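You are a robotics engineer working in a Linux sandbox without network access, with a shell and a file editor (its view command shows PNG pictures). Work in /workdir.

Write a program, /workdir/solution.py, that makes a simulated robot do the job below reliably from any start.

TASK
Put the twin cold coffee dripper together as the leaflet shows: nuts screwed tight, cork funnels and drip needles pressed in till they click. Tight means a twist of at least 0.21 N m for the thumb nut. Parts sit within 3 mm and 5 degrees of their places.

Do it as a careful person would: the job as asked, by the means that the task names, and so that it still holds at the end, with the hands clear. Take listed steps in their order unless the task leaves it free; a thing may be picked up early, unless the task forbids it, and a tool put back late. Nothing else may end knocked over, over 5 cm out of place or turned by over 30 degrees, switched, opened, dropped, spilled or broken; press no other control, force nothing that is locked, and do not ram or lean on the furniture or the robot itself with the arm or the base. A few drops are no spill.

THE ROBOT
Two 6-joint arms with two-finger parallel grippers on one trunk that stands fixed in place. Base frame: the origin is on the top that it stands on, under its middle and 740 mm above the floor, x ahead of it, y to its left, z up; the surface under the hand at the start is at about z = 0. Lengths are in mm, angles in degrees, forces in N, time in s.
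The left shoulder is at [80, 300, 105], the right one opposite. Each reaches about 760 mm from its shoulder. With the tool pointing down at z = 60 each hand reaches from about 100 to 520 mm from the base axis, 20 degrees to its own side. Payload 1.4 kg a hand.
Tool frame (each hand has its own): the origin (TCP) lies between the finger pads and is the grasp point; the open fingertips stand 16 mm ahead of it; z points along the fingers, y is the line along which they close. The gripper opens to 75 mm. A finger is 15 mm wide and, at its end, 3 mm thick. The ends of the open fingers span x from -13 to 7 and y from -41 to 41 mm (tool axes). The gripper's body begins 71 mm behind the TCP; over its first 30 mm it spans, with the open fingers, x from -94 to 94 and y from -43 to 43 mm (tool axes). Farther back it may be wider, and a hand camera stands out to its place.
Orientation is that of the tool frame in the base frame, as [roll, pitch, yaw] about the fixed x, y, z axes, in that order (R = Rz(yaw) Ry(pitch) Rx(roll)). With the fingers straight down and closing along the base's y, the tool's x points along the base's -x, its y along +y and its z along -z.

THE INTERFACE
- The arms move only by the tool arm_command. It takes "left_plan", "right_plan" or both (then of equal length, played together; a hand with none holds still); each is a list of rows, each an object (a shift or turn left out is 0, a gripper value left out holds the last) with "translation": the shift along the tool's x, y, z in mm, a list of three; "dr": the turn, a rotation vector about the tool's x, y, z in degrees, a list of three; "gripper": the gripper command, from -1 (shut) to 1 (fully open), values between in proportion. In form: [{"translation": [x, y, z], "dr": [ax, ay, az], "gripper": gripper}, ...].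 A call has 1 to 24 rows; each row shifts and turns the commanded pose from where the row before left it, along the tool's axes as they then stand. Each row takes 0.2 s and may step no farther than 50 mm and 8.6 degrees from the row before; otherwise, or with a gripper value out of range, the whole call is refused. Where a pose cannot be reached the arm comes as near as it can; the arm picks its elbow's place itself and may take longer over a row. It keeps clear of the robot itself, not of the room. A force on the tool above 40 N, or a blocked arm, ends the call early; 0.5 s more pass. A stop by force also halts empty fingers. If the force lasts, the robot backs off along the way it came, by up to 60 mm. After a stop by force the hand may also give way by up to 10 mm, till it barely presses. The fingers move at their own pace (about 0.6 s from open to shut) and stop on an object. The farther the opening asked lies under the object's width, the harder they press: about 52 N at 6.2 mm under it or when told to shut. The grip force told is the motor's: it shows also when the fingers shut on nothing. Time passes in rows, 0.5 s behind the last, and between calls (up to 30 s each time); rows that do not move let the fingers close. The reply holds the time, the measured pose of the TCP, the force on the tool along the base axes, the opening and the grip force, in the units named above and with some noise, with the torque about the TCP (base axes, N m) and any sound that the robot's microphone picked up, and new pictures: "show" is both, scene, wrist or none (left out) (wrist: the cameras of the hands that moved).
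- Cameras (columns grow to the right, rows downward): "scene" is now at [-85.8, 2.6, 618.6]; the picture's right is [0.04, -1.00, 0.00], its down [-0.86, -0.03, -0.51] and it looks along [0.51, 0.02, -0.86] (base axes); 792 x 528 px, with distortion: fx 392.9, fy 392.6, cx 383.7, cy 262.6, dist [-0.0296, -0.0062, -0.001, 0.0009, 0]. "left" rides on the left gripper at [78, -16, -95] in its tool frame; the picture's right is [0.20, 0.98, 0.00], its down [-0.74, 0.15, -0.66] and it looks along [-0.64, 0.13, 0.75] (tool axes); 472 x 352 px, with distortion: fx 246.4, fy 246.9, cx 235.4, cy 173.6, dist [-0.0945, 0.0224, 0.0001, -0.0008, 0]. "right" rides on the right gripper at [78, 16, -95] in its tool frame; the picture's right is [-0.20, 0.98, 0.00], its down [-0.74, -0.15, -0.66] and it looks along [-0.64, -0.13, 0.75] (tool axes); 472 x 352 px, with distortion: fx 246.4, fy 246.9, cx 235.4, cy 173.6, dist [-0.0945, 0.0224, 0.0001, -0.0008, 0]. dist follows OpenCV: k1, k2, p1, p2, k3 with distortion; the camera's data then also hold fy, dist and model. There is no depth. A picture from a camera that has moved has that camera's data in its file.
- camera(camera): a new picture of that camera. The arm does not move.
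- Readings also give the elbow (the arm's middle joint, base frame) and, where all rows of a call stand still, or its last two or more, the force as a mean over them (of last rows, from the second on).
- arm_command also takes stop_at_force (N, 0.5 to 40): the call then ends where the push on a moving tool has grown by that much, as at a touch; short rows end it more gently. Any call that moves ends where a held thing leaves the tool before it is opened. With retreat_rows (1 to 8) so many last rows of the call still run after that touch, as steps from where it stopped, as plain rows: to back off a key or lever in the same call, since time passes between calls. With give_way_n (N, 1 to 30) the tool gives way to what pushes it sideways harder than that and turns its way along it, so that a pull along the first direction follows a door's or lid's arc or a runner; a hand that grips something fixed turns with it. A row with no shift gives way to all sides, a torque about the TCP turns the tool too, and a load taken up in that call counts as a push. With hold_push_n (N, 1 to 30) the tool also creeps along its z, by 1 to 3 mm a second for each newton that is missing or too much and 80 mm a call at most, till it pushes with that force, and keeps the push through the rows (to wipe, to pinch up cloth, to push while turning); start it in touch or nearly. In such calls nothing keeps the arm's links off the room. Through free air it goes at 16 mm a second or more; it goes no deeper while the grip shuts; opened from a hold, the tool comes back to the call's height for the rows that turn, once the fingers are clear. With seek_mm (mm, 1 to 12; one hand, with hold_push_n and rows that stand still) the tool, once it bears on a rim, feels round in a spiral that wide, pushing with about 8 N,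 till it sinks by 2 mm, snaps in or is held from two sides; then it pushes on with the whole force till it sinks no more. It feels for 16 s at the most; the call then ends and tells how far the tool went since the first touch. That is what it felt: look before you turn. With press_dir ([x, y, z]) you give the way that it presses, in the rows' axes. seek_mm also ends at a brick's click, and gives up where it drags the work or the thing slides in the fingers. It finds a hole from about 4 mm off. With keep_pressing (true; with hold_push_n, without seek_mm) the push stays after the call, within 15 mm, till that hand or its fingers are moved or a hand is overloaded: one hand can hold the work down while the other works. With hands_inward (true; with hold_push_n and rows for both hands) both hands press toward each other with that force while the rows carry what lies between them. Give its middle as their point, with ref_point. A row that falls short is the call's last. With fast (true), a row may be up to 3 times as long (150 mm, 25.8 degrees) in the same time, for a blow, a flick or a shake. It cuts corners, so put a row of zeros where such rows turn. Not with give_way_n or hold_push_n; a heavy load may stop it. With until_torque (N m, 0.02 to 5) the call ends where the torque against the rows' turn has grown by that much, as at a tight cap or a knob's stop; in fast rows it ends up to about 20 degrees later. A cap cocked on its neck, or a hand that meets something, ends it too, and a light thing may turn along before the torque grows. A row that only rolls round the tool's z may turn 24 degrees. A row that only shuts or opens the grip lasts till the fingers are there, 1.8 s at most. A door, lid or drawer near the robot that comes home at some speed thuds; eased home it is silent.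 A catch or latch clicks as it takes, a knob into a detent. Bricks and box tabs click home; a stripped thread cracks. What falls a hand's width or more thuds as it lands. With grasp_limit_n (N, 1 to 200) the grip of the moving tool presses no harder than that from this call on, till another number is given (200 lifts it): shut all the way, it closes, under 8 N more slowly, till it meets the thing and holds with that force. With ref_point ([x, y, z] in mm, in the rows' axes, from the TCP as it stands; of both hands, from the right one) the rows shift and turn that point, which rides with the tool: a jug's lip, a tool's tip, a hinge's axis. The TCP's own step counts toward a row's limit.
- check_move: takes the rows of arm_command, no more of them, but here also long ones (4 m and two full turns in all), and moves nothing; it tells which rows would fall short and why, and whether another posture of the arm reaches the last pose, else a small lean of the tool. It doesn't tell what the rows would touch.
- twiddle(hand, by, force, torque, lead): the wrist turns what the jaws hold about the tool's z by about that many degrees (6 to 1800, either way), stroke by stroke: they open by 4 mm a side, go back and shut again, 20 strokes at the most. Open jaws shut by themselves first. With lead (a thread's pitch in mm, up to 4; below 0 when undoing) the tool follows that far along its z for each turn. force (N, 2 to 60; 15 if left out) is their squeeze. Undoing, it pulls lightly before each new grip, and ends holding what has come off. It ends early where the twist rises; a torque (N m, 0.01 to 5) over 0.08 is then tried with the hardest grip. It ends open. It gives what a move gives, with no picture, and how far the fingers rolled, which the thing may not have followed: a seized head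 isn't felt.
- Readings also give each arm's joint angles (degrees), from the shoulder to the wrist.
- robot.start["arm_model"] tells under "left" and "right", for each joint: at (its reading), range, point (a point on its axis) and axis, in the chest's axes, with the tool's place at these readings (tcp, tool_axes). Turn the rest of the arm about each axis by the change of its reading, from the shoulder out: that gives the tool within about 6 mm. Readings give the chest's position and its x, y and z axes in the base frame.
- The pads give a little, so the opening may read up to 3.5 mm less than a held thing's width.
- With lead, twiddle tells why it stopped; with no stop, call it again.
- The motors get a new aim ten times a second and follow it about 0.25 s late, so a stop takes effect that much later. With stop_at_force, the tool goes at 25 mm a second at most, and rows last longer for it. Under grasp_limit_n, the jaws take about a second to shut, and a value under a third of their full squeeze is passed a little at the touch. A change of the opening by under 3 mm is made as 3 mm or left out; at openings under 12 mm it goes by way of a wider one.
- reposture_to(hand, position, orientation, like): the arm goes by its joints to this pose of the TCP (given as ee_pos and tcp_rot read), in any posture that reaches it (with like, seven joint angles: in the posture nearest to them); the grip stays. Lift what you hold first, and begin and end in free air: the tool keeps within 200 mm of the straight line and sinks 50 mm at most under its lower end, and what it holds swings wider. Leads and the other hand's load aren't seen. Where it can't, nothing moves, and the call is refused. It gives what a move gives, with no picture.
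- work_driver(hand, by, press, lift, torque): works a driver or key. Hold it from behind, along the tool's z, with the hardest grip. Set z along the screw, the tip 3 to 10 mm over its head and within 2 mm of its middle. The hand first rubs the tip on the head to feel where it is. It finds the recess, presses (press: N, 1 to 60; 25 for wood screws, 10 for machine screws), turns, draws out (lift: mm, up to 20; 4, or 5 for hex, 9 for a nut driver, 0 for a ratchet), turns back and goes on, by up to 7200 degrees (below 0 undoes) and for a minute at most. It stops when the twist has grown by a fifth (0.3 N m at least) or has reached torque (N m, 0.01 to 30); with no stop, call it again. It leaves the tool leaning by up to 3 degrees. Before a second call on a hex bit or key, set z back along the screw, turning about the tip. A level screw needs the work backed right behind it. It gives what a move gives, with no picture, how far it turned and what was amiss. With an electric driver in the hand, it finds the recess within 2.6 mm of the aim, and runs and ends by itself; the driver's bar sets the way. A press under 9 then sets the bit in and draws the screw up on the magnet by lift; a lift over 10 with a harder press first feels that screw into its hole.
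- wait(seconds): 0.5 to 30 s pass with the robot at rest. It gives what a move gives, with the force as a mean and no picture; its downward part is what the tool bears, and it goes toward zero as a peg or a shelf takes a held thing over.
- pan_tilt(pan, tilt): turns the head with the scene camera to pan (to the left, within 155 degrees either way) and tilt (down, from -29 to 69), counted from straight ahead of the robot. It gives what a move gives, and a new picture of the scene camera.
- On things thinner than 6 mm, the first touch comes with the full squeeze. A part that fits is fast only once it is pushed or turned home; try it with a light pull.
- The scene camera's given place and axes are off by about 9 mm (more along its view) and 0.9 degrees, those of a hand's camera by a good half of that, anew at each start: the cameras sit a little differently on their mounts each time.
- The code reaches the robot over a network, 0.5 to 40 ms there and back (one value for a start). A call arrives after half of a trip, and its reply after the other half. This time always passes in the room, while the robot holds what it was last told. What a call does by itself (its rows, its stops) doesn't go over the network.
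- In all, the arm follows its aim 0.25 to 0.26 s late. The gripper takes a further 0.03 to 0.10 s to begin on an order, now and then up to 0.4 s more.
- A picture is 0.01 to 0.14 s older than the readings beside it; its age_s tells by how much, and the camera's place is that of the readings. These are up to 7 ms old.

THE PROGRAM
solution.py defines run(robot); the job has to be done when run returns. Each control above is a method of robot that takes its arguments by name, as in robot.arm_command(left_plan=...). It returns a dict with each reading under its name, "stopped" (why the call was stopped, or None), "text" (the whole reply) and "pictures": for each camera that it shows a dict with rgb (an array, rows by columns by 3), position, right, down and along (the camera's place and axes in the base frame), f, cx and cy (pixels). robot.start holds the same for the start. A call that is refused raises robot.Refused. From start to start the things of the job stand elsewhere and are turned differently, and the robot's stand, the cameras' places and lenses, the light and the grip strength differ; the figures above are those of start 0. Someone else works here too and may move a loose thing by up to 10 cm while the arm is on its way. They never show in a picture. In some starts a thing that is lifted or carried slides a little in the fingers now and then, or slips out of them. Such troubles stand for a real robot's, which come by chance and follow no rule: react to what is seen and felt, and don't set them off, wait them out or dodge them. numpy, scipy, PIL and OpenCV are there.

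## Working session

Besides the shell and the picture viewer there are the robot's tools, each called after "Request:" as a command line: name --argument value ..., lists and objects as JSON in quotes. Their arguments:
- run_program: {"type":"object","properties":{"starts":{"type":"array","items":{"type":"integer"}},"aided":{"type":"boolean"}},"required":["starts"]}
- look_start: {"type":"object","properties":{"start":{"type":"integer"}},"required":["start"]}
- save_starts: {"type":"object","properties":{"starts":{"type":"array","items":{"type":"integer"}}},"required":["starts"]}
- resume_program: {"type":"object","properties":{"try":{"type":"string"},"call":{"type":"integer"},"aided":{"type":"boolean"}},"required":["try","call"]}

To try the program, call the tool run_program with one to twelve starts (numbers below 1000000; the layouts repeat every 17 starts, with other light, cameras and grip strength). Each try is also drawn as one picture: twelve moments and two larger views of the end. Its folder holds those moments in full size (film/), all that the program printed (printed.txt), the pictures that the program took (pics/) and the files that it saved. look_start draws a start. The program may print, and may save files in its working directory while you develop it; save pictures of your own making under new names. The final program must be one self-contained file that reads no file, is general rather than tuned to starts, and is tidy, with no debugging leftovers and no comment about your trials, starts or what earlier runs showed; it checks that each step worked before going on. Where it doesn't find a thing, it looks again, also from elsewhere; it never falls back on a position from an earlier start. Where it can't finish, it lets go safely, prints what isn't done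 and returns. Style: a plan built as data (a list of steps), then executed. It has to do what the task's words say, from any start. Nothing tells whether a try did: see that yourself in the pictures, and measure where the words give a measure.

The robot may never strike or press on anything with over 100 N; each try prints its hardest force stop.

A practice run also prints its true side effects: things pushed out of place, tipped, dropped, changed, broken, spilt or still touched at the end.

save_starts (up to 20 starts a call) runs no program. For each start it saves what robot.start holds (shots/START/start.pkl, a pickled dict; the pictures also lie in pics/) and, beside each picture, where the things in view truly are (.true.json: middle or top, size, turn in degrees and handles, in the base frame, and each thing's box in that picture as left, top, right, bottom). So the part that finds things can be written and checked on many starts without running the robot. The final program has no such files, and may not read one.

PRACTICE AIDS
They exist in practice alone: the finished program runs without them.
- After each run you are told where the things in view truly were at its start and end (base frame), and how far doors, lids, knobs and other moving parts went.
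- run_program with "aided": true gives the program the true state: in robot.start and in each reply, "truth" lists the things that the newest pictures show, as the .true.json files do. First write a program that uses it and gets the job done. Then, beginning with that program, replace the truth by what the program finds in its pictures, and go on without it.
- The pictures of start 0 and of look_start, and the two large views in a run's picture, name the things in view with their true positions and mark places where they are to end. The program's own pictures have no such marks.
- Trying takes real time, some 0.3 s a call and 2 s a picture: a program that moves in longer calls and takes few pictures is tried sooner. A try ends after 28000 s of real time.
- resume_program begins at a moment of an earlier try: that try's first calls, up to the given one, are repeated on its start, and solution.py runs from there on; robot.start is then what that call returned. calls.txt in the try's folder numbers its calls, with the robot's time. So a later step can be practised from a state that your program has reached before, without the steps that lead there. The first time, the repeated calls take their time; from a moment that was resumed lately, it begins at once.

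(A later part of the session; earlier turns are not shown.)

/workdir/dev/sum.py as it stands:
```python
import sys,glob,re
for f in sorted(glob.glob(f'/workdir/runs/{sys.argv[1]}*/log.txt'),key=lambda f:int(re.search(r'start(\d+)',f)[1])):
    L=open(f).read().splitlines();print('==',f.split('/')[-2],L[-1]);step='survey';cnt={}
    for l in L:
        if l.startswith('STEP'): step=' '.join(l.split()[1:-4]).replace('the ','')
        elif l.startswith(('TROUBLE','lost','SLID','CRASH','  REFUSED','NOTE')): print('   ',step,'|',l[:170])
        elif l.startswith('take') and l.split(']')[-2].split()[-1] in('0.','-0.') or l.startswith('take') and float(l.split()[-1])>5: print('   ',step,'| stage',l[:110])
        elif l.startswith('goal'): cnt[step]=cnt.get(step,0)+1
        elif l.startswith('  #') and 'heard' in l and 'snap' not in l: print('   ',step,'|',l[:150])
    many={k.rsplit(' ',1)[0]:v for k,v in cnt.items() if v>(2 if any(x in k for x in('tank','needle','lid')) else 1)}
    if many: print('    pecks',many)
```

Request:
run_program --starts '[37,38,39,40,41,42,43,44,45,46]' --aided true

```text
start 37: the program ran to its end; ended at 550 s after 220 calls; force stops 0; side effects: none; picture: runs/053_start37/film.png
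truly, at the start (base frame, mm): dripper shelf middle [245.0, 270.0, 17.0], turned -90.0 degrees; dripper leg middle [490.0, 320.0, 76.0], turned -90.0 degrees; coffee flask middle [464.0, 511.0, 36.0], turned -108.0 degrees; grounds cup middle [537.0, 651.0, 34.0], turned 123.0 degrees; mesh filter middle [361.0, 496.0, 30.0], turned 90.0 degrees; water tank middle [549.0, 530.0, 48.0], turned 88.0 degrees; tank lid middle [484.0, 407.0, 8.0], turned -155.0 degrees; dripper leg middle [490.0, 220.0, 76.0], turned -90.0 degrees; coffee flask middle [314.0, -58.0, 36.0], turned 2.0 degrees; grounds cup middle [407.0, -22.0, 34.0], turned -90.0 degrees; mesh filter middle [141.0, -57.0, 30.0], turned 78.0 degrees; water tank middle [485.0, 17.0, 48.0], turned 166.0 degrees; tank lid middle [610.0, -41.0, 8.0], turned 166.0 degrees; cork funnel middle [193.0, 475.0, 8.0], turned 160.0 degrees; drip needle middle [230.0, 83.0, 52.0], turned 90.0 degrees; cork funnel middle [392.0, 58.0, 8.0], turned 76.0 degrees
truly, at the end (base frame, mm): dripper shelf middle [245.0, 270.0, 17.0], turned -90.0 degrees; dripper leg middle [370.0, 155.0, 80.0], turned -90.0 degrees; coffee flask middle [371.0, 320.0, 55.0], turned -139.0 degrees; grounds cup middle [537.0, 651.0, 34.0], turned 123.0 degrees; mesh filter middle [361.0, 496.0, 30.0], turned 90.0 degrees; water tank middle [549.0, 530.0, 48.0], turned 88.0 degrees; tank lid middle [484.0, 407.0, 8.0], turned -155.0 degrees; dripper leg middle [370.0, 385.0, 80.0], turned -90.0 degrees; coffee flask middle [371.0, 220.0, 55.0], turned 52.0 degrees; grounds cup middle [407.0, -22.0, 34.0], turned -90.0 degrees; mesh filter middle [141.0, -57.0, 30.0], turned 78.0 degrees; water tank middle [485.0, 17.0, 48.0], turned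 166.0 degrees; tank lid middle [610.0, -41.0, 8.0], turned 166.0 degrees; cork funnel middle [371.0, 320.0, 92.0], turned 143.0 degrees; thumb nut middle [123.0, 422.0, 8.0], turned -67.0 degrees; drip needle middle [230.0, 83.0, 52.0], turned 90.0 degrees

start 38: the program ran to its end; ended at 564 s after 238 calls; force stops 0; side effects: none; picture: runs/053_start38/film.png
truly, at the start (base frame, mm): dripper shelf middle [245.0, -80.0, 17.0], turned -90.0 degrees; dripper leg middle [490.0, -30.0, 76.0], turned -90.0 degrees; coffee flask middle [274.0, 268.0, 36.0], turned 177.0 degrees; grounds cup middle [497.0, 208.0, 34.0], turned -56.0 degrees; mesh filter middle [482.0, 76.0, 30.0], turned -47.0 degrees; water tank middle [660.0, 225.0, 48.0], turned 151.0 degrees; tank lid middle [389.0, 198.0, 8.0], turned 87.0 degrees; dripper leg middle [490.0, -130.0, 76.0], turned -90.0 degrees; coffee flask middle [167.0, -215.0, 36.0], turned 7.0 degrees; grounds cup middle [380.0, -333.0, 34.0], turned -174.0 degrees; mesh filter middle [668.0, -372.0, 30.0], turned 4.0 degrees; water tank middle [479.0, -393.0, 48.0], turned 137.0 degrees; tank lid middle [482.0, -277.0, 8.0], turned 91.0 degrees; cork funnel middle [147.0, 57.0, 8.0], turned -114.0 degrees; thumb nut middle [148.0, 136.0, 8.0], turned -143.0 degrees; drip needle middle [230.0, -267.0, 52.0], turned 90.0 degrees
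truly, at the end (base frame, mm): dripper shelf middle [245.0, -80.0, 17.0], turned -90.0 degrees; dripper leg middle [370.0, -195.0, 80.0], turned -90.0 degrees; coffee flask middle [371.0, -129.0, 55.0], turned 89.0 degrees; grounds cup middle [497.0, 208.0, 34.0], turned -56.0 degrees; mesh filter middle [482.0, 76.0, 30.0], turned -47.0 degrees; water tank middle [660.0, 225.0, 48.0], turned 151.0 degrees; tank lid middle [389.0, 198.0, 8.0], turned 87.0 degrees; dripper leg middle [370.0, 35.0, 80.0], turned -90.0 degrees; coffee flask middle [370.0, -31.0, 55.0], turned 39.0 degrees; grounds cup middle [380.0, -333.0, 34.0], turned -174.0 degrees; mesh filter middle [668.0, -372.0, 30.0], turned 4.0 degrees; water tank middle [479.0, -393.0, 48.0], turned 137.0 degrees; tank lid middle [482.0, -277.0, 8.0], turned 91.0 degrees; cork funnel middle [371.0, -129.0, 92.0], turned -164.0 degrees; thumb nut middle [148.0, 136.0, 8.0], turned -143.0 degrees; drip needle middle [230.0, -267.0, 52.0], turned 90.0 degrees

start 39: the program did not end by itself; ended at 147 s after 42 calls; force stops 0; side effects: cd flask0 is still touched; picture: runs/053_start39/film.png
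truly, at the start (base frame, mm): dripper shelf middle [245.0, 270.0, 17.0], turned -90.0 degrees; dripper leg middle [490.0, 320.0, 76.0], turned -90.0 degrees; coffee flask middle [131.0, 473.0, 36.0], turned -120.0 degrees; grounds cup middle [317.0, 470.0, 34.0], turned 31.0 degrees; mesh filter middle [567.0, 651.0, 30.0], turned -126.0 degrees; water tank middle [486.0, 585.0, 48.0], turned -97.0 degrees; tank lid middle [406.0, 470.0, 8.0], turned -89.0 degrees; dripper leg middle [490.0, 220.0, 76.0], turned -90.0 degrees; coffee flask middle [359.0, -44.0, 36.0], turned 30.0 degrees; grounds cup middle [387.0, 54.0, 34.0], turned 128.0 degrees; mesh filter middle [299.0, 46.0, 30.0], turned -25.0 degrees; water tank middle [588.0, -4.0, 48.0], turned -177.0 degrees; tank lid middle [480.0, 44.0, 8.0], turned 106.0 degrees; cork funnel middle [275.0, 566.0, 8.0], turned -76.0 degrees; thumb nut middle [489.0, 483.0, 8.0], turned 27.0 degrees; drip needle middle [230.0, 83.0, 52.0], turned 90.0 degrees
truly, at the end (base frame, mm): dripper shelf middle [245.0, 270.0, 17.0], turned -90.0 degrees; dripper leg middle [490.0, 320.0, 76.0], turned -90.0 degrees; coffee flask middle [74.0, 521.0, 145.0], turned -178.0 degrees; grounds cup middle [346.0, 486.0, 34.0], turned 15.0 degrees; water tank middle [486.0, 585.0, 48.0], turned -97.0 degrees; tank lid middle [406.0, 470.0, 8.0], turned -89.0 degrees; dripper leg middle [490.0, 220.0, 76.0], turned -90.0 degrees; coffee flask middle [359.0, -44.0, 36.0], turned 30.0 degrees; grounds cup middle [387.0, 54.0, 34.0], turned 128.0 degrees; mesh filter middle [299.0, 46.0, 30.0], turned -25.0 degrees; water tank middle [588.0, -4.0, 48.0], turned -177.0 degrees; tank lid middle [480.0, 44.0, 8.0], turned 106.0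 degrees; cork funnel middle [272.0, 579.0, 8.0], turned -76.0 degrees; thumb nut middle [489.0, 483.0, 8.0], turned 27.0 degrees; drip needle middle [230.0, 83.0, 52.0], turned 90.0 degrees; cork funnel middle [78.0, 75.0, 8.0], turned 97.0 degrees

start 40: the program ran to its end; ended at 677 s after 260 calls; force stops 0; side effects: none; picture: runs/053_start40/film.png
truly, at the start (base frame, mm): dripper shelf middle [245.0, -230.0, 17.0], turned -90.0 degrees; dripper leg middle [490.0, -180.0, 76.0], turned -90.0 degrees; coffee flask middle [292.0, 150.0, 36.0], turned -19.0 degrees; grounds cup middle [287.0, 54.0, 34.0], turned 3.0 degrees; mesh filter middle [122.0, -179.0, 30.0], turned -45.0 degrees; water tank middle [461.0, 97.0, 48.0], turned 34.0 degrees; tank lid middle [436.0, -18.0, 8.0], turned 61.0 degrees; dripper leg middle [490.0, -280.0, 76.0], turned -90.0 degrees; coffee flask middle [103.0, -520.0, 36.0], turned 21.0 degrees; grounds cup middle [463.0, -528.0, 34.0], turned 37.0 degrees; mesh filter middle [488.0, -447.0, 30.0], turned 82.0 degrees; water tank middle [633.0, -538.0, 48.0], turned -132.0 degrees; tank lid middle [487.0, -371.0, 8.0], turned 97.0 degrees; cork funnel middle [145.0, 115.0, 8.0], turned -126.0 degrees; thumb nut middle [157.0, -28.0, 8.0], turned 179.0 degrees; drip needle middle [230.0, -417.0, 52.0], turned 90.0 degrees
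truly, at the end (base frame, mm): dripper shelf middle [245.0, -230.0, 17.0], turned -90.0 degrees; dripper leg middle [370.0, -115.0, 80.0], turned -90.0 degrees; coffee flask middle [370.0, -280.0, 55.0], turned -57.0 degrees; grounds cup middle [287.0, 54.0, 34.0], turned 3.0 degrees; mesh filter middle [122.0, -179.0, 30.0], turned -45.0 degrees; water tank middle [461.0, 97.0, 48.0], turned 34.0 degrees; tank lid middle [436.0, -18.0, 8.0], turned 61.0 degrees; dripper leg middle [370.0, -345.0, 80.0], turned -90.0 degrees; coffee flask middle [370.0, -180.0, 55.0], turned -155.0 degrees; grounds cup middle [463.0, -528.0, 34.0], turned 37.0 degrees; mesh filter middle [488.0, -447.0, 30.0], turned 82.0 degrees; water tank middle [633.0, -538.0, 48.0], turned -132.0 degrees; tank lid middle [487.0, -371.0, 8.0], turned 97.0 degrees; cork funnel middle [370.0, -280.0, 92.0], turned 150.0 degrees; thumb nut middle [157.0, -28.0, 8.0], turned 179.0 degrees; drip needle middle [230.0, -417.0, 52.0], turned 90.0 degrees

start 41: the program ran to its end; ended at 646 s after 220 calls; force stops 0; side effects: none; picture: runs/053_start41/film.png
truly, at the start (base frame, mm): dripper shelf middle [245.0, 170.0, 17.0], turned -90.0 degrees; dripper leg middle [490.0, 220.0, 76.0], turned -90.0 degrees; coffee flask middle [111.0, 459.0, 36.0], turned 148.0 degrees; grounds cup middle [402.0, 452.0, 34.0], turned -92.0 degrees; mesh filter middle [487.0, 507.0, 30.0], turned 83.0 degrees; water tank middle [610.0, 484.0, 48.0], turned 108.0 degrees; tank lid middle [248.0, 519.0, 8.0], turned -70.0 degrees; dripper leg middle [490.0, 120.0, 76.0], turned -90.0 degrees; coffee flask middle [310.0, -138.0, 36.0], turned 141.0 degrees; grounds cup middle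 [160.0, -147.0, 34.0], turned 167.0 degrees; mesh filter middle [467.0, -51.0, 30.0], turned 96.0 degrees; water tank middle [540.0, -157.0, 48.0], turned 34.0 degrees; tank lid middle [475.0, 33.0, 8.0], turned 93.0 degrees; cork funnel middle [363.0, 374.0, 8.0], turned 101.0 degrees; thumb nut middle [157.0, 307.0, 8.0], turned 148.0 degrees; drip needle middle [230.0, -17.0, 52.0], turned 90.0 degrees
truly, at the end (base frame, mm): dripper shelf middle [245.0, 170.0, 17.0], turned -90.0 degrees; dripper leg middle [490.0, 220.0, 76.0], turned -90.0 degrees; coffee flask middle [397.0, 179.0, 60.0], turned 69.0 degrees; grounds cup middle [402.0, 454.0, 34.0], turned -91.0 degrees; mesh filter middle [487.0, 507.0, 30.0], turned 83.0 degrees; water tank middle [610.0, 484.0, 48.0], turned 108.0 degrees; tank lid middle [248.0, 519.0, 8.0], turned -70.0 degrees; dripper leg middle [490.0, 120.0, 76.0], turned -90.0 degrees; coffee flask middle [370.0, 119.0, 55.0], turned -179.0 degrees; grounds cup middle [160.0, -147.0, 34.0], turned 167.0 degrees; mesh filter middle [467.0, -51.0, 30.0], turned 96.0 degrees; water tank middle [540.0, -157.0, 48.0], turned 34.0 degrees; tank lid middle [475.0, 33.0, 8.0], turned 93.0 degrees; cork funnel middle [362.0, 231.0, 46.0], turned 104.0 degrees; thumb nut middle [157.0, 307.0, 8.0], turned 148.0 degrees; drip needle middle [230.0, -17.0, 52.0], turned 90.0 degrees
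Stopped, because no cork is to be found. Not done: fit the left cork, press the left cork, fit the right cork, press the right cork, fit the left leg, fit the right leg.

start 42: the program ran to its end; ended at 1184 s after 372 calls; force stops 0; side effects: none; picture: runs/053_start42/film.png
truly, at the start (base frame, mm): dripper shelf middle [245.0, 70.0, 17.0], turned -90.0 degrees; dripper leg middle [490.0, 120.0, 76.0], turned -90.0 degrees; coffee flask middle [494.0, 335.0, 36.0], turned -150.0 degrees; grounds cup middle [478.0, 220.0, 34.0], turned -31.0 degrees; water tank middle [340.0, 349.0, 48.0], turned -116.0 degrees; tank lid middle [607.0, 354.0, 8.0], turned -65.0 degrees; dripper leg middle [490.0, 20.0, 76.0], turned -90.0 degrees; coffee flask middle [320.0, -175.0, 36.0], turned -175.0 degrees; grounds cup middle [159.0, 2.0, 34.0], turned -91.0 degrees; mesh filter middle [625.0, -208.0, 30.0], turned 83.0 degrees; water tank middle [73.0, -97.0, 48.0], turned 117.0 degrees; tank lid middle [445.0, -148.0, 8.0], turned 92.0 degrees; thumb nut middle [66.0, 131.0, 8.0], turned -29.0 degrees; drip needle middle [230.0, -117.0, 52.0], turned 90.0 degrees; cork funnel middle [488.0, -245.0, 8.0], turned 125.0 degrees; thumb nut middle [172.0, 68.0, 8.0], turned -61.0 degrees
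truly, at the end (base frame, mm): dripper shelf middle [245.0, 70.0, 17.0], turned -90.0 degrees; dripper leg middle [516.0, 122.0, 70.0], turned -96.0 degrees; coffee flask middle [370.0, 119.0, 55.0], turned 161.0 degrees; grounds cup middle [478.0, 220.0, 34.0], turned -31.0 degrees; mesh filter middle [577.0, 449.0, 30.0], turned 148.0 degrees; water tank middle [340.0, 349.0, 48.0], turned -116.0 degrees; tank lid middle [607.0, 354.0, 8.0], turned -65.0 degrees; dripper leg middle [370.0, 185.0, 80.0], turned -90.0 degrees; coffee flask middle [371.0, 21.0, 55.0], turned -69.0 degrees; grounds cup middle [159.0, 2.0, 34.0], turned -91.0 degrees; mesh filter middle [625.0, -208.0, 30.0], turned 83.0 degrees; water tank middle [73.0, -97.0, 48.0], turned 117.0 degrees; tank lid middle [445.0, -148.0, 8.0], turned 92.0 degrees; cork funnel middle [370.0, 119.0, 92.0], turned 18.0 degrees; thumb nut middle [66.0, 131.0, 8.0], turned -29.0 degrees; drip needle middle [230.0, -117.0, 52.0], turned 92.0 degrees
Stopped, because neither hand can get at the leg. Not done: fit the right leg.

start 43: the program ran to its end; ended at 1318 s after 592 calls; force stops 2, the hardest at 40 N; side effects: none; picture: runs/053_start43/film.png
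truly, at the start (base frame, mm): dripper shelf middle [245.0, 270.0, 17.0], turned -90.0 degrees; dripper leg middle [490.0, 320.0, 76.0], turned -90.0 degrees; coffee flask middle [485.0, 500.0, 36.0], turned -78.0 degrees; grounds cup middle [130.0, 560.0, 34.0], turned 94.0 degrees; mesh filter middle [490.0, 402.0, 30.0], turned 72.0 degrees; water tank middle [337.0, 571.0, 48.0], turned -70.0 degrees; tank lid middle [628.0, 606.0, 8.0], turned -56.0 degrees; dripper leg middle [490.0, 220.0, 76.0], turned -90.0 degrees; coffee flask middle [313.0, 47.0, 36.0], turned 12.0 degrees; grounds cup middle [587.0, 3.0, 34.0], turned -97.0 degrees; mesh filter middle [472.0, 146.0, 30.0], turned 153.0 degrees; water tank middle [494.0, -27.0, 48.0], turned -59.0 degrees; tank lid middle [464.0, 66.0, 8.0], turned 7.0 degrees; cork funnel middle [325.0, 473.0, 8.0], turned 128.0 degrees; thumb nut middle [218.0, 483.0, 8.0], turned -111.0 degrees; drip needle middle [230.0, 83.0, 52.0], turned 90.0 degrees
truly, at the end (base frame, mm): dripper shelf middle [245.0, 270.0, 17.0], turned -90.0 degrees; dripper leg middle [490.0, 320.0, 76.0], turned -90.0 degrees; coffee flask middle [371.0, 221.0, 55.0], turned 12.0 degrees; grounds cup middle [130.0, 560.0, 34.0], turned 94.0 degrees; mesh filter middle [490.0, 402.0, 30.0], turned 72.0 degrees; water tank middle [337.0, 571.0, 48.0], turned -70.0 degrees; tank lid middle [628.0, 606.0, 8.0], turned -56.0 degrees; dripper leg middle [490.0, 220.0, 76.0], turned -90.0 degrees; coffee flask middle [371.0, 320.0, 55.0], turned 62.0 degrees; grounds cup middle [587.0, 3.0, 34.0], turned -97.0 degrees; mesh filter middle [472.0, 146.0, 30.0], turned 153.0 degrees; water tank middle [494.0, -27.0, 48.0], turned -59.0 degrees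; tank lid middle [464.0, 66.0, 8.0], turned 7.0 degrees; cork funnel middle [371.0, 320.0, 92.0], turned -152.0 degrees; thumb nut middle [218.0, 483.0, 8.0], turned -111.0 degrees; drip needle middle [230.0, 83.0, 52.0], turned 90.0 degrees
Stopped, because the cork did not click. Not done: press the right cork, fit the left leg, fit the right leg.

start 44: the program ran to its end; ended at 652 s after 225 calls; force stops 0; side effects: none; picture: runs/053_start44/film.png
truly, at the start (base frame, mm): dripper shelf middle [245.0, 20.0, 17.0], turned -90.0 degrees; dripper leg middle [490.0, 70.0, 76.0], turned -90.0 degrees; coffee flask middle [260.0, 315.0, 36.0], turned -119.0 degrees; grounds cup middle [348.0, 271.0, 34.0], turned -67.0 degrees; mesh filter middle [131.0, 164.0, 30.0], turned -144.0 degrees; water tank middle [609.0, 327.0, 48.0], turned -33.0 degrees; tank lid middle [491.0, 266.0, 8.0], turned 89.0 degrees; dripper leg middle [490.0, -30.0, 76.0], turned -90.0 degrees; coffee flask middle [292.0, -273.0, 36.0], turned 155.0 degrees; grounds cup middle [382.0, -276.0, 34.0], turned 5.0 degrees; mesh filter middle [165.0, -211.0, 30.0], turned -17.0 degrees; water tank middle [498.0, -263.0, 48.0], turned 155.0 degrees; tank lid middle [639.0, -257.0, 8.0], turned -95.0 degrees; cork funnel middle [151.0, -7.0, 8.0], turned 86.0 degrees; thumb nut middle [186.0, 318.0, 8.0], turned -141.0 degrees; drip needle middle [230.0, -167.0, 52.0], turned 90.0 degrees
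truly, at the end (base frame, mm): dripper shelf middle [246.0, 20.0, 17.0], turned -90.0 degrees; dripper leg middle [370.0, 135.0, 80.0], turned -90.0 degrees; coffee flask middle [370.0, 70.0, 55.0], turned -177.0 degrees; grounds cup middle [348.0, 271.0, 34.0], turned -67.0 degrees; mesh filter middle [131.0, 164.0, 30.0], turned -144.0 degrees; water tank middle [609.0, 327.0, 48.0], turned -33.0 degrees; tank lid middle [491.0, 266.0, 8.0], turned 89.0 degrees; dripper leg middle [238.0, -104.0, 50.0], turned -82.0 degrees; coffee flask middle [371.0, -30.0, 55.0], turned -175.0 degrees; grounds cup middle [382.0, -276.0, 34.0], turned 5.0 degrees; mesh filter middle [165.0, -211.0, 30.0], turned -17.0 degrees; water tank middle [498.0, -263.0, 48.0], turned 155.0 degrees; tank lid middle [639.0, -257.0, 8.0], turned -95.0 degrees; cork funnel middle [371.0, -31.0, 93.0], turned 29.0 degrees; thumb nut middle [186.0, 318.0, 8.0], turned -141.0 degrees; drip needle middle [230.0, -167.0, 52.0], turned 90.0 degrees
Stopped, because no leg is to be found. Not done: fit the right leg.

start 45: the program ran to its end; ended at 630 s after 211 calls; force stops 0; side effects: cd funnel1 is still touched; picture: runs/053_start45/film.png
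truly, at the start (base frame, mm): dripper shelf middle [245.0, -30.0, 17.0], turned -90.0 degrees; dripper leg middle [490.0, 20.0, 76.0], turned -90.0 degrees; coffee flask middle [279.0, 182.0, 36.0], turned 114.0 degrees; grounds cup middle [477.0, 263.0, 34.0], turned -100.0 degrees; mesh filter middle [117.0, 0.0, 30.0], turned -94.0 degrees; water tank middle [248.0, 361.0, 48.0], turned -39.0 degrees; tank lid middle [479.0, 155.0, 8.0], turned 102.0 degrees; dripper leg middle [490.0, -80.0, 76.0], turned -90.0 degrees; coffee flask middle [463.0, -242.0, 36.0], turned -105.0 degrees; grounds cup middle [49.0, -126.0, 34.0], turned -123.0 degrees; mesh filter middle [157.0, -202.0, 30.0], turned 9.0 degrees; water tank middle [519.0, -340.0, 48.0], turned -102.0 degrees; tank lid middle [390.0, -329.0, 8.0], turned -72.0 degrees; cork funnel middle [117.0, 117.0, 8.0], turned -144.0 degrees; thumb nut middle [412.0, 285.0, 8.0], turned -70.0 degrees; drip needle middle [230.0, -217.0, 52.0], turned 90.0 degrees
truly, at the end (base frame, mm): dripper shelf middle [245.0, -30.0, 17.0], turned -90.0 degrees; dripper leg middle [490.0, 20.0, 76.0], turned -90.0 degrees; coffee flask middle [371.0, -80.0, 55.0], turned 95.0 degrees; mesh filter middle [117.0, 0.0, 30.0], turned -94.0 degrees; water tank middle [248.0, 361.0, 48.0], turned -39.0 degrees; tank lid middle [479.0, 155.0, 8.0], turned 102.0 degrees; dripper leg middle [490.0, -80.0, 76.0], turned -90.0 degrees; coffee flask middle [258.0, 229.0, 27.0], turned -109.0 degrees; grounds cup middle [49.0, -126.0, 34.0], turned -123.0 degrees; mesh filter middle [157.0, -202.0, 30.0], turned 9.0 degrees; water tank middle [519.0, -340.0, 48.0], turned -102.0 degrees; tank lid middle [390.0, -329.0, 8.0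], turned -72.0 degrees; cork funnel middle [315.0, 211.0, 8.0], turned -69.0 degrees; thumb nut middle [412.0, 285.0, 8.0], turned -70.0 degrees; drip needle middle [230.0, -217.0, 52.0], turned 90.0 degrees; cork funnel middle [295.0, 218.0, 61.0], turned -155.0 degrees
Stopped, because the cork has met something. Not done: fit the left cork, press the left cork, fit the right cork, press the right cork, fit the left leg, fit the right leg.

start 46: the program ran to its end; ended at 461 s after 185 calls; force stops 0; side effects: none; picture: runs/053_start46/film.png
truly, at the start (base frame, mm): dripper shelf middle [245.0, 70.0, 17.0], turned -90.0 degrees; dripper leg middle [490.0, 120.0, 76.0], turned -90.0 degrees; coffee flask middle [532.0, 351.0, 36.0], turned -130.0 degrees; grounds cup middle [207.0, 459.0, 34.0], turned -34.0 degrees; mesh filter middle [406.0, 339.0, 30.0], turned -125.0 degrees; water tank middle [568.0, 444.0, 48.0], turned -60.0 degrees; tank lid middle [481.0, 196.0, 8.0], turned -70.0 degrees; dripper leg middle [490.0, 20.0, 76.0], turned -90.0 degrees; coffee flask middle [400.0, -132.0, 36.0], turned 75.0 degrees; grounds cup middle [508.0, -236.0, 34.0], turned -15.0 degrees; mesh filter middle [106.0, -88.0, 30.0], turned -176.0 degrees; water tank middle [414.0, -224.0, 48.0], turned 160.0 degrees; tank lid middle [159.0, -193.0, 8.0], turned 148.0 degrees; cork funnel middle [161.0, 258.0, 8.0], turned -64.0 degrees; thumb nut middle [158.0, 170.0, 8.0], turned 134.0 degrees; drip needle middle [230.0, -117.0, 52.0], turned 90.0 degrees
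truly, at the end (base frame, mm): dripper shelf middle [245.0, 70.0, 17.0], turned -90.0 degrees; dripper leg middle [465.0, 257.0, 8.0], turned 16.0 degrees; coffee flask middle [370.0, 121.0, 55.0], turned 170.0 degrees; grounds cup middle [207.0, 459.0, 34.0], turned -34.0 degrees; mesh filter middle [406.0, 339.0, 30.0], turned -125.0 degrees; water tank middle [568.0, 444.0, 48.0], turned -60.0 degrees; tank lid middle [481.0, 196.0, 8.0], turned -70.0 degrees; dripper leg middle [490.0, 20.0, 76.0], turned -90.0 degrees; coffee flask middle [371.0, 21.0, 55.0], turned 114.0 degrees; grounds cup middle [508.0, -236.0, 34.0], turned -15.0 degrees; mesh filter middle [106.0, -88.0, 30.0], turned -176.0 degrees; water tank middle [414.0, -224.0, 48.0], turned 160.0 degrees; tank lid middle [159.0, -193.0, 8.0], turned 148.0 degrees; cork funnel middle [371.0, 21.0, 92.0], turned -110.0 degrees; thumb nut middle [158.0, 170.0, 8.0], turned 134.0 degrees; drip needle middle [230.0, -117.0, 52.0], turned 90.0 degrees
Stopped, because neither hand can get at the leg. Not done: fit the left leg, fit the right leg.
```

```bash
cd /workdir; python3 dev/sum.py 053 | sed 's/state_//; s/.pkl//; s/TROUBLE [a-z]* the [a-z]* [a-z]* /T: /' | grep -v "for practice\| lost " | cut -c1-150; cat runs/053_start39/printed.txt | tail -5
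```

```text
== 053_start37 END sim 550.5 real 908 cpu 74 rss 331
    fit left flask 22 | NOTE dropped flask [472.36 507.08  57.68] None
    fit left cork 59 | NOTE dropped cork [382.77 319.58 113.1 ] None
    fit left cork 71 | stage take cork [381.69 321.21  87.8 ] left 47.19 17.0 -40.3 to [240. 560.   0.] 0.0
    fit left leg 145 |   #152 arm_command left t=390.5 real=4.2 rows=9 F=[-1.9, -0.8, -1.4] w=22.4 {'heard': 'thud'}
    fit left leg 145 | NOTE dropped leg [357.75 381.06 109.11] None
    fit left leg 155 | stage take leg [360.63 387.87   4.68] left 42.74 11.0 2.41 to [240. 560.   0.] 0.0
    fit left leg 155 | stage take leg [348.9  383.22   4.68] left 42.74 11.0 3.67 to [240. 560.   0.] 0.0
    fit left leg 155 | SLID [-23.87  -0.39   3.45] 50.92
== 053_start38 END sim 564.2 real 918 cpu 70 rss 331
    fit left flask 21 |   #37 arm_command left t=131.7 real=2.9 rows=6 F=[-3.6, 4.4, -3.5] w=60.6 {'heard': 'thud'}
    fit left flask 21 | NOTE dropped flask [268.02 -71.67 145.55] None
    fit right flask 61 | SLID [-6.97 -4.06  1.5 ] 14.9
    fit right flask 61 | T: the flask has slid in the fingers
    fit left cork 103 | NOTE dropped cork [152.4   61.72  29.42] None
    fit left leg 166 | NOTE dropped leg [ 479.01 -124.37   90.94] None
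    pecks {'fit left leg': 5}
== 053_start39 SLID [-8.26 -0.49  4.81] 17.96
    fit left flask 19 |   #27 arm_command left t=100.2 real=4.9 rows=10 F=[-1.9, -1.2, -2.6] w=60.2 {'heard': 'thud'}
    fit left flask 19 | NOTE dropped flask [300.73 399.69 123.08] None
    fit left flask 30 | stage take flask [305.68 544.07  26.64] left 41.33 45.0 56.45 to [140. 540.   0.] 0.0
    fit left flask 30 | stage take flask [301.29 540.25  26.64] left 44.45 45.0 55.35 to [140. 540.   0.] 0.0
    fit left flask 30 | SLID [-8.26 -0.49  4.81] 17.96
== 053_start40 END sim 677.5 real 1112 cpu 90 rss 334
    fit left flask 20 | NOTE dropped flask [  93.49 -508.16  103.72] None
    fit left flask 30 | stage take flask [  67.66 -496.83   28.67] right -2.46 120.0 -72.03 to [ 114.54 -605.46   27.  ] 90.0
    fit left flask 30 | stage take flask [ 114.08 -605.59   27.  ] right 30.78 50.0 -135.0 to [ 260. -560.    0.] 0.0
    fit left flask 30 | SLID [-0.76 -3.83 -5.25] 39.28
    fit left cork 94 | NOTE dropped cork [139.53 103.83  43.12] None
    fit left leg 159 | SLID [-0.62 -0.06 -8.03] 11.25
    fit left leg 159 | T: the leg has slid in the fingers
    fit left leg 159 |   #169 arm_command right t=424.5 real=2.8 rows=6 F=[-1.3, -2.8, -1.0] w=22.4 {'heard': 'thud'}
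    fit left leg 159 | NOTE dropped leg [310.45 -19.46 103.47] None
    fit left leg 172 | stage take leg [314.31  -8.06  11.42] right 44.21 41.0 87.78 to [ 340. -480.    0.] 0.0
    fit left leg 172 |   #198 arm_command right t=512.9 real=2.1 rows=4 F=[-0.8, -0.2, 0.3] w=75.1 {'heard': 'thud'}
    fit left leg 172 | stage take leg [ 342.29 -384.67    8.77] right 34.17 65.0 -90.84 to [140. 100.   0.] 0.0
== 053_start41 END sim 646.2 real 1029 cpu 111 rss 334
    fit left flask 21 |   #32 arm_command left t=110.4 real=4.8 rows=12 F=[-3.1, 0.0, -2.2] w=60.4 {'heard': 'thud'}
    fit left flask 21 | NOTE dropped flask [297.53 352.73 124.63] None
    fit left flask 35 | stage take flask [287.99 400.34  27.59] left 8.92 100.0 12.38 to [ 294.54 -105.46   27.  ] 90.0
    fit left flask 35 | stage take flask [ 294.88 -106.34   27.  ] left 36.98 55.0 45.0 to [140. 480.   0.] 0.0
    fit left flask 35 | T: the left arm fell short
    fit left flask 35 |   REFUSED reposture_to it found no way there; nothing moved
    fit left cork 108 | NOTE dropped cork [361.94 208.12 101.6 ] None
    fit left cork 122 | stage take cork [364.29 206.72  84.97] left 43.67 15.0 -10.09 to [ 340. -120.    0.] 0.0
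    fit left cork 122 | T: the cork is not in its place
    fit left cork 157 | T: the cork is not in its place
    fit left cork 196 | T: no cork is to be found
== 053_start42 END sim 1184.1 real 1698 cpu 192 rss 332
    fit right flask 37 |   #47 arm_command right t=145.8 real=4.5 rows=9 F=[0.5, -0.6, 0.9] w=0.0 {'stopped': 'stopped in row 5 (right hand): the held
    fit right flask 37 | T: the right arm was stopped in row 5 (right hand): the held thing left the tool; the commanded pose is now the measured one
    fit right flask 49 | stage take flask [ 274.36 -301.23   27.33] right 41.83 55.0 80.25 to [220. 300.   0.] 0.0
    fit right flask 49 | NOTE dropped flask [ 271.74 -294.54   92.48] None
    fit right flask 66 | stage take flask [ 287.34 -232.25   31.04] right -35.5 138.0 88.0 to [ 365.46 -185.46   27.  ] 90.0
    fit right flask 66 | stage take flask [ 289.32 -223.91   31.04] right -14.37 130.0 84.08 to [ 365.46 -185.46   27.  ] 90.0
    fit right flask 66 | SLID [-2.03  1.9  -8.2 ] 20.9
    fit right flask 66 | stage take flask [ 368.57 -185.18   27.  ] left 41.4 50.0 -45.0 to [420. 300.   0.] 0.0
    fit right flask 66 | stage take flask [ 357.36 -166.55   27.  ] left 36.37 50.0 -44.94 to [420. 300.   0.] 0.0
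    fit left cork 121 | NOTE dropped cork [360.55 121.34 127.93] None
    fit left cork 131 | stage take cork [356.16 225.1   13.64] left 46.45 35.0 -90.32 to [200. 420.   0.] 0.0
    fit left cork 131 | SLID [1.02 1.56 3.82] 46.71
    fit left cork 131 | T: the cork has slid in the fingers
    fit left leg 223 |   #233 arm_command left t=650.9 real=2.0 rows=4 F=[3.3, -2.5, 3.8] w=22.4 {'heard': 'thud'}
    fit left leg 223 | NOTE dropped leg [392.83 158.14 151.63] None
    fit left leg 236 | SLID [ 2.62  0.07 -7.91] 10.96
    fit left leg 236 | T: the leg has slid in the fingers
    fit right leg 318 | T: neither hand can get at the leg
    fit right leg 355 | T: neither hand can get at the leg
    fit right leg 357 | T: neither hand can get at the leg
    fit right leg 359 | T: neither hand can get at the leg
    fit right leg 361 | T: neither hand can get at the leg
    fit right leg 363 | T: neither hand can get at the leg
    fit right leg 365 | T: neither hand can get at the leg
    fit right leg 367 | T: neither hand can get at the leg
== 053_start43 END sim 1317.8 real 2050 cpu 159 rss 340
    fit left flask 26 |   #35 arm_command left t=128.0 real=3.3 rows=7 F=[-2.8, 0.1, -4.0] w=59.8 {'heard': 'thud'}
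    fit left flask 26 | NOTE dropped flask [366.42 344.66 118.67] None
    fit left flask 38 | stage take flask [455.64 470.54  26.64] left 7.44 100.0 64.67 to [104. -60.  27.] 90.0
    fit left flask 38 | SLID [ 3.07 -0.18  1.81] 18.09
    fit left flask 38 | stage take flask [104.07 -60.37  27.  ] left 44.64 55.0 -0.0 to [460. 520.   0.] 0.0
    fit left flask 38 | stage take flask [176.83 -92.47  28.74] right 19.28 60.0 179.58 to [380. -40.   0.] 0.0
    fit left flask 38 | stage take flask [171.31 -86.54  28.74] right 20.45 60.0 -178.54 to [380. -40.   0.] 0.0
    fit left flask 38 | T: the right arm fell short
    fit left flask 38 |   REFUSED reposture_to it found no way there; nothing moved
    fit left flask 72 | stage take flask [173.18 -86.83  28.74] right 19.09 65.0 -178.85 to [380. -40.   0.] 0.0
    fit left flask 72 | SLID [-4.23  0.58 -1.84] 48.39
    fit right flask 106 | SLID [ 3.95 -0.82  4.55] 23.87
    fit right flask 106 | T: the flask has slid in the fingers
    fit left cork 139 |   #146 arm_command left t=443.9 real=2.0 rows=4 F=[-0.8, 0.1, -2.0] w=61.6 {'heard': 'thud'}
    fit left cork 139 | NOTE dropped cork [295.39 476.35 149.82] None
    press right cork 188 | T: the cork did not click
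    press right cork 213 | stage take cork [367.36 220.89  90.55] left 45.04 10.0 -50.04 to [140. -60.   0.] 0.0
    press right cork 213 | T: the cork did not click
    press right cork 267 | stage take cork [366.17 222.29  91.03] left 44.91 10.0 29.96 to [140. -60.   0.] 0.0
    press right cork 267 | T: the cork did not click
    press right cork 320 | stage take cork [367.65 220.38  90.51] left 43.7 0.0 -30.04 to [140. -60.   0.] 0.0
    press right cork 320 | T: the cork did not click
    press right cork 372 | stage take cork [370.39 222.4   90.51] left 43.7 0.0 -20.04 to [140. -60.   0.] 0.0
    press right cork 372 | T: the cork did not click
    press right cork 429 | stage take cork [366.73 222.18  90.52] left 43.7 0.0 -30.04 to [140. -60.   0.] 0.0
    press right cork 429 | T: the cork did not click
    press right cork 482 | stage take cork [367.81 220.9   90.7 ] left 43.7 0.0 -70.04 to [140. -60.   0.] 0.0
    press right cork 482 | T: the cork did not click
    press right cork 537 | stage take cork [367.3  220.36  90.54] left 42.46 0.0 -70.04 to [140. -60.   0.] 0.0
    press right cork 537 | T: the cork did not click
== 053_start44 END sim 651.6 real 1010 cpu 108 rss 333
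    fit left flask 21 | NOTE dropped flask [356.11  89.89 109.69] None
    fit left flask 32 | stage take flask [350.95 156.8   22.5 ] left 48.06 10.0 -30.0 to [240. 240.   0.] 0.0
    fit left cork 80 |   #87 arm_command right t=228.3 real=2.2 rows=4 F=[-3.2, -5.6, -3.2] w=60.2 {'heard': 'thud'}
    fit left cork 80 | NOTE dropped cork [281.03  54.93 126.68] None
    fit right leg 166 | NOTE dropped leg [363.36 -87.59  50.74] None
    fit right leg 183 | T: no leg is to be found
== 053_start45 END sim 630.0 real 1012 cpu 88 rss 332
    fit left flask 22 | NOTE dropped flask [ 463.09 -246.02   51.84] None
    fit left cork 73 | NOTE dropped cork [378.08  16.77 104.36] None
    fit left cork 85 | stage take cork [375.69  19.11  88.37] left 45.96 17.0 -19.24 to [300. 220.   0.] 0.0
    fit left cork 85 | SLID [-0.26 -0.43  4.37] 15.57
    fit left cork 85 | T: the cork has met something
    fit left cork 109 | T: the cork sits askew
    fit left cork 162 | stage take cork [379.48  22.51  30.84] left 41.66 20.0 -90.74 to [300. 220.   0.] 0.0
    fit left cork 162 | SLID [ 0.72 -3.5  -6.41] 10.08
    fit left cork 162 | T: the cork has met something
    fit left cork 162 | T: the cork has met something
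    fit left cork 162 | T: the cork has met something
    fit left cork 162 | T: the cork has met something
    fit left cork 162 | T: the cork has met something
    pecks {'fit right flask': 2}
== 053_start46 END sim 461.0 real 789 cpu 71 rss 332
    fit left flask 22 | NOTE dropped flask [527.01 344.71  57.2 ] None
    fit left cork 76 | NOTE dropped cork [ 264.74 -146.37   95.88] None
    fit left leg 144 | SLID [-0.24 -0.19 -4.35] 4.33
    fit left leg 144 | T: the leg has slid in the fingers
    fit left leg 144 | NOTE dropped leg [381.9  262.06  25.51] None
    fit left leg 166 | T: neither hand can get at the leg
    fit left leg 172 | T: neither hand can get at the leg
    fit left leg 174 | T: neither hand can get at the leg
    fit left leg 176 | T: neither hand can get at the leg
    fit left leg 178 | T: neither hand can get at the leg
    fit left leg 180 | T: neither hand can get at the leg
```

```bash
cd /workdir && tail -22 runs/053_start39/log.txt | cut -c1-200; cat runs/053_start39/printed.txt; sed -n '/^def inverse_kinematics/,$p' src/a_geometry.py
```

```text
review flask [304.02 538.76  26.64] [-1.5   4.92  0.  ] 0.43
pinpoint [ 0.25 -0.75 -0.09]
   pic v016_look.jpg
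   truth flask [286.0, 509.0, 27.0] [-4.0, 59.0] tilt 90 yaw 145.0 | believed-true [-3.73  4.34] 30.5 tilt 90.0
  #37 arm_command left t=134.7 real=1.8 rows=4 F=[-0.3, -0.4, 1.7] w=74.7 
settle [0.29 0.28 3.77] [-0.3, -0.4, 1.7]
  #38 arm_command left t=135.5 real=1.5 rows=1 F=[-1.0, -0.2, 0.1] w=74.7 
settle [-0.68  0.16 -1.21] [-1.0, -0.2, 0.1]
  #39 arm_command left t=137.2 real=2.9 rows=5 F=[0.0, 0.4, 0.4] w=52.8 
gripped 52.8 [-0.87 -0.98 -0.7  -0.04 -0.18  0.05]
  #40 arm_command left t=140.0 real=6.3 rows=11 F=[0.6, 0.0, -0.9] w=52.8 
inhand [ 0.07  0.   -0.77  0.02  2.03 -0.  ] 14.13 [-0.09  0.02 -0.82  0.02  3.83 -0.  ] 16.16
   truth flask [236.0, 438.0, 135.0] [102.0, 167.0] tilt 91 yaw 139.0 | believed-true [-2.38  4.6 ] 31.9 tilt 89.0
   pic v017_inhand.jpg
bring 25.2 170.5
route 4 [122.25 -10.7  117.63  81.23  38.81 -26.36]
  #41 arm_command left t=145.6 real=10.6 rows=24 F=[-0.7, 0.0, 0.4] w=52.8 
  #42 arm_command left t=146.8 real=3.4 rows=3 F=[-0.7, 1.1, -0.1] w=52.8 
inhand [ 0.16  0.05 -0.47  0.01  2.09  0.  ] 23.99 [ 1.62  0.03  2.68 -0.05 -7.01 -0.  ] 41.95
   truth flask [74.0, 521.0, 145.0] [97.0, 192.0] tilt 150 yaw -178.0 | believed-true [-2.41  2.92] 17.3 tilt 30.2
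   pic v018_inhand.jpg
SLID [-8.26 -0.49  4.81] 17.96
def inverse_kinematics(tool, side, slack=0.0):
    """Joint angles for a tool pose or a stack of them; NaN where the arm is too short by more than the slack."""
    wrist = (tool @ inv(WRIST_TO_TCP))[..., :3, 3] - [LINKS[0][0, 3], side * ARM_SPACING, 0]
    waist = np.degrees(np.arctan2(wrist[..., 1], wrist[..., 0]))
    rest = turn(Z, -waist) @ tool
    pitch = np.arctan2(rest[..., 0, 2], rest[..., 2, 2]) % (2 * np.pi)
    out = np.hypot(wrist[..., 0], wrist[..., 1]) - LINKS[1][0, 3] - LINKS[4][2, 3] * np.sin(pitch)
    high = wrist[..., 2] - LINKS[1][2, 3] - LINKS[4][2, 3] * np.cos(pitch)
    upper, fore = LINKS[2][2, 3], norm(LINKS[3][:3, 3])
    cosine = (out ** 2 + high ** 2 - upper ** 2 - fore ** 2) / (2 * upper * fore)
    bend = np.arccos(np.where(np.abs(cosine) <= 1 + slack, np.clip(cosine, -1, 1), np.nan))
    shoulder = np.arctan2(out, high) - np.arctan2(fore * np.sin(bend), upper + fore * np.cos(bend))
    elbow = bend - np.arctan2(LINKS[3][0, 3], LINKS[3][2, 3])
    swing = -np.arcsin(np.clip(rest[..., 1, 2], -1, 1))
    roll = np.arctan2(rest[..., 1, 0], rest[..., 1, 1])
    return np.degrees(np.stack([np.radians(waist), shoulder, elbow, pitch - shoulder - elbow, swing, roll], -1))


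def joint_margin(joints):
    """Degrees left to the nearest joint limit; below zero where there is no solution or the wrist is over the arm's foot."""
    margin = np.minimum(joints - JOINT_RANGE[:, 0], JOINT_RANGE[:, 1] - joints).min(-1)
    upper, fore, hand = np.moveaxis(np.radians(np.cumsum(joints[..., 1:4], -1)), -1, 0)
    wrist_out = 20 + 264 * np.sin(upper) + 245 * np.sin(fore) - 60 * np.cos(fore) + 74 * np.sin(hand)
    return np.nan_to_num(np.minimum(margin, (wrist_out - 45) / 3), nan=-99.0)


def weight_torques(joints):
    """Rough torques (N m) that the arm's own weight puts on its joints."""
    upper, fore, hand = np.moveaxis(np.radians(np.cumsum(joints[..., 1:4], -1)), -1, 0)
    swing = np.radians(joints[..., 4])
    wrist = (0.95 + 0.49 * np.cos(swing)) * np.sin(hand)
    elbow = wrist + 4.66 * np.sin(fore) - 1.39 * np.cos(fore)
    return np.stack([0 * wrist, elbow + 8.16 * np.sin(upper), elbow, wrist, 0.49 * np.sin(swing) * np.cos(hand), 0 * wrist], -1)
```

```bash
cd /workdir; ls; ls src dev; wc -l src/*; cat dev/conf.txt; ls runs | tail -15
```

```text
dev
pics
runs
shots
solution.py
src
start0
dev:
ba.py
ba1.py
ba2.py
ba3.py
ba4.py
ba5.py
body.pkl
build.py
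cal0.pkl
cal0b.pkl
cal0c.pkl
cl1.py
cl2.py
cl3.py
cl4.py
cl5.py
cl6.py
conf.txt
data.py
e1.py
e10.py
e2.py
e3.py
e4.py
e5.py
e6.py
e7.py
e8.py
e9.py
ed.py
exp_block.py
exp_lib.py
fing.py
harness.py
headcal.pkl
hints0.pkl
hints1.pkl
hints10.pkl
hints11.pkl
hints12.pkl
hints13.pkl
hints14.pkl
hints15.pkl
hints16.pkl
hints2.pkl
hints3.pkl
hints4.pkl
hints5.pkl
hints6.pkl
hints7.pkl
hints8.pkl
hints9.pkl
ih.py
ih2.py
ih3.py
ih4.py
ih5.py
ik.py
inhand.pkl
inhand_data.py
kin.py
last.sh
lib.py
mont.py
overview_poses.pkl
pecks.py
plot.py
probe_base.py
probe_lib.py
rel.py
selfhit.pkl
show.sh
sim_erect.py
sim_fall.py
sim_plan.py
sim_plan2.py
sim_room.py
st.py
sum.py
surv0.pkl
surv1.pkl
surv10.pkl
surv11.pkl
surv12.pkl
surv13.pkl
surv14.pkl
surv15.pkl
surv16.pkl
surv2.pkl
surv3.pkl
surv4.pkl
surv5.pkl
surv6.pkl
surv7.pkl
surv8.pkl
surv9.pkl
t1.py
t2.py
t3.py
t4.py
t5.py
t6.py
t7.py
take_data.py
take_eval.py
take_lib.py
takes.pkl
verify.pkl
verify_data.py
verify_eval.py
vis.py
x1.py
x2.py

src:
a_geometry.py
b_shapes.py
c_vision.py
d_arm.py
e_finding.py
f_survey.py
g_grasping.py
h_plan.py
i_workplace.py
j_job.py
z_main.py
   138 src/a_geometry.py
   180 src/b_shapes.py
   268 src/c_vision.py
   407 src/d_arm.py
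   194 src/e_finding.py
   283 src/f_survey.py
   151 src/g_grasping.py
   103 src/h_plan.py
   186 src/i_workplace.py
   524 src/j_job.py
    13 src/z_main.py
  2447 total
{'drop':['flask','cork','leg'],'steps':8}
052_start32
052_start33
052_start34
052_start35
052_start36
053_start37
053_start38
053_start39
053_start40
053_start41
053_start42
053_start43
053_start44
053_start45
053_start46
```

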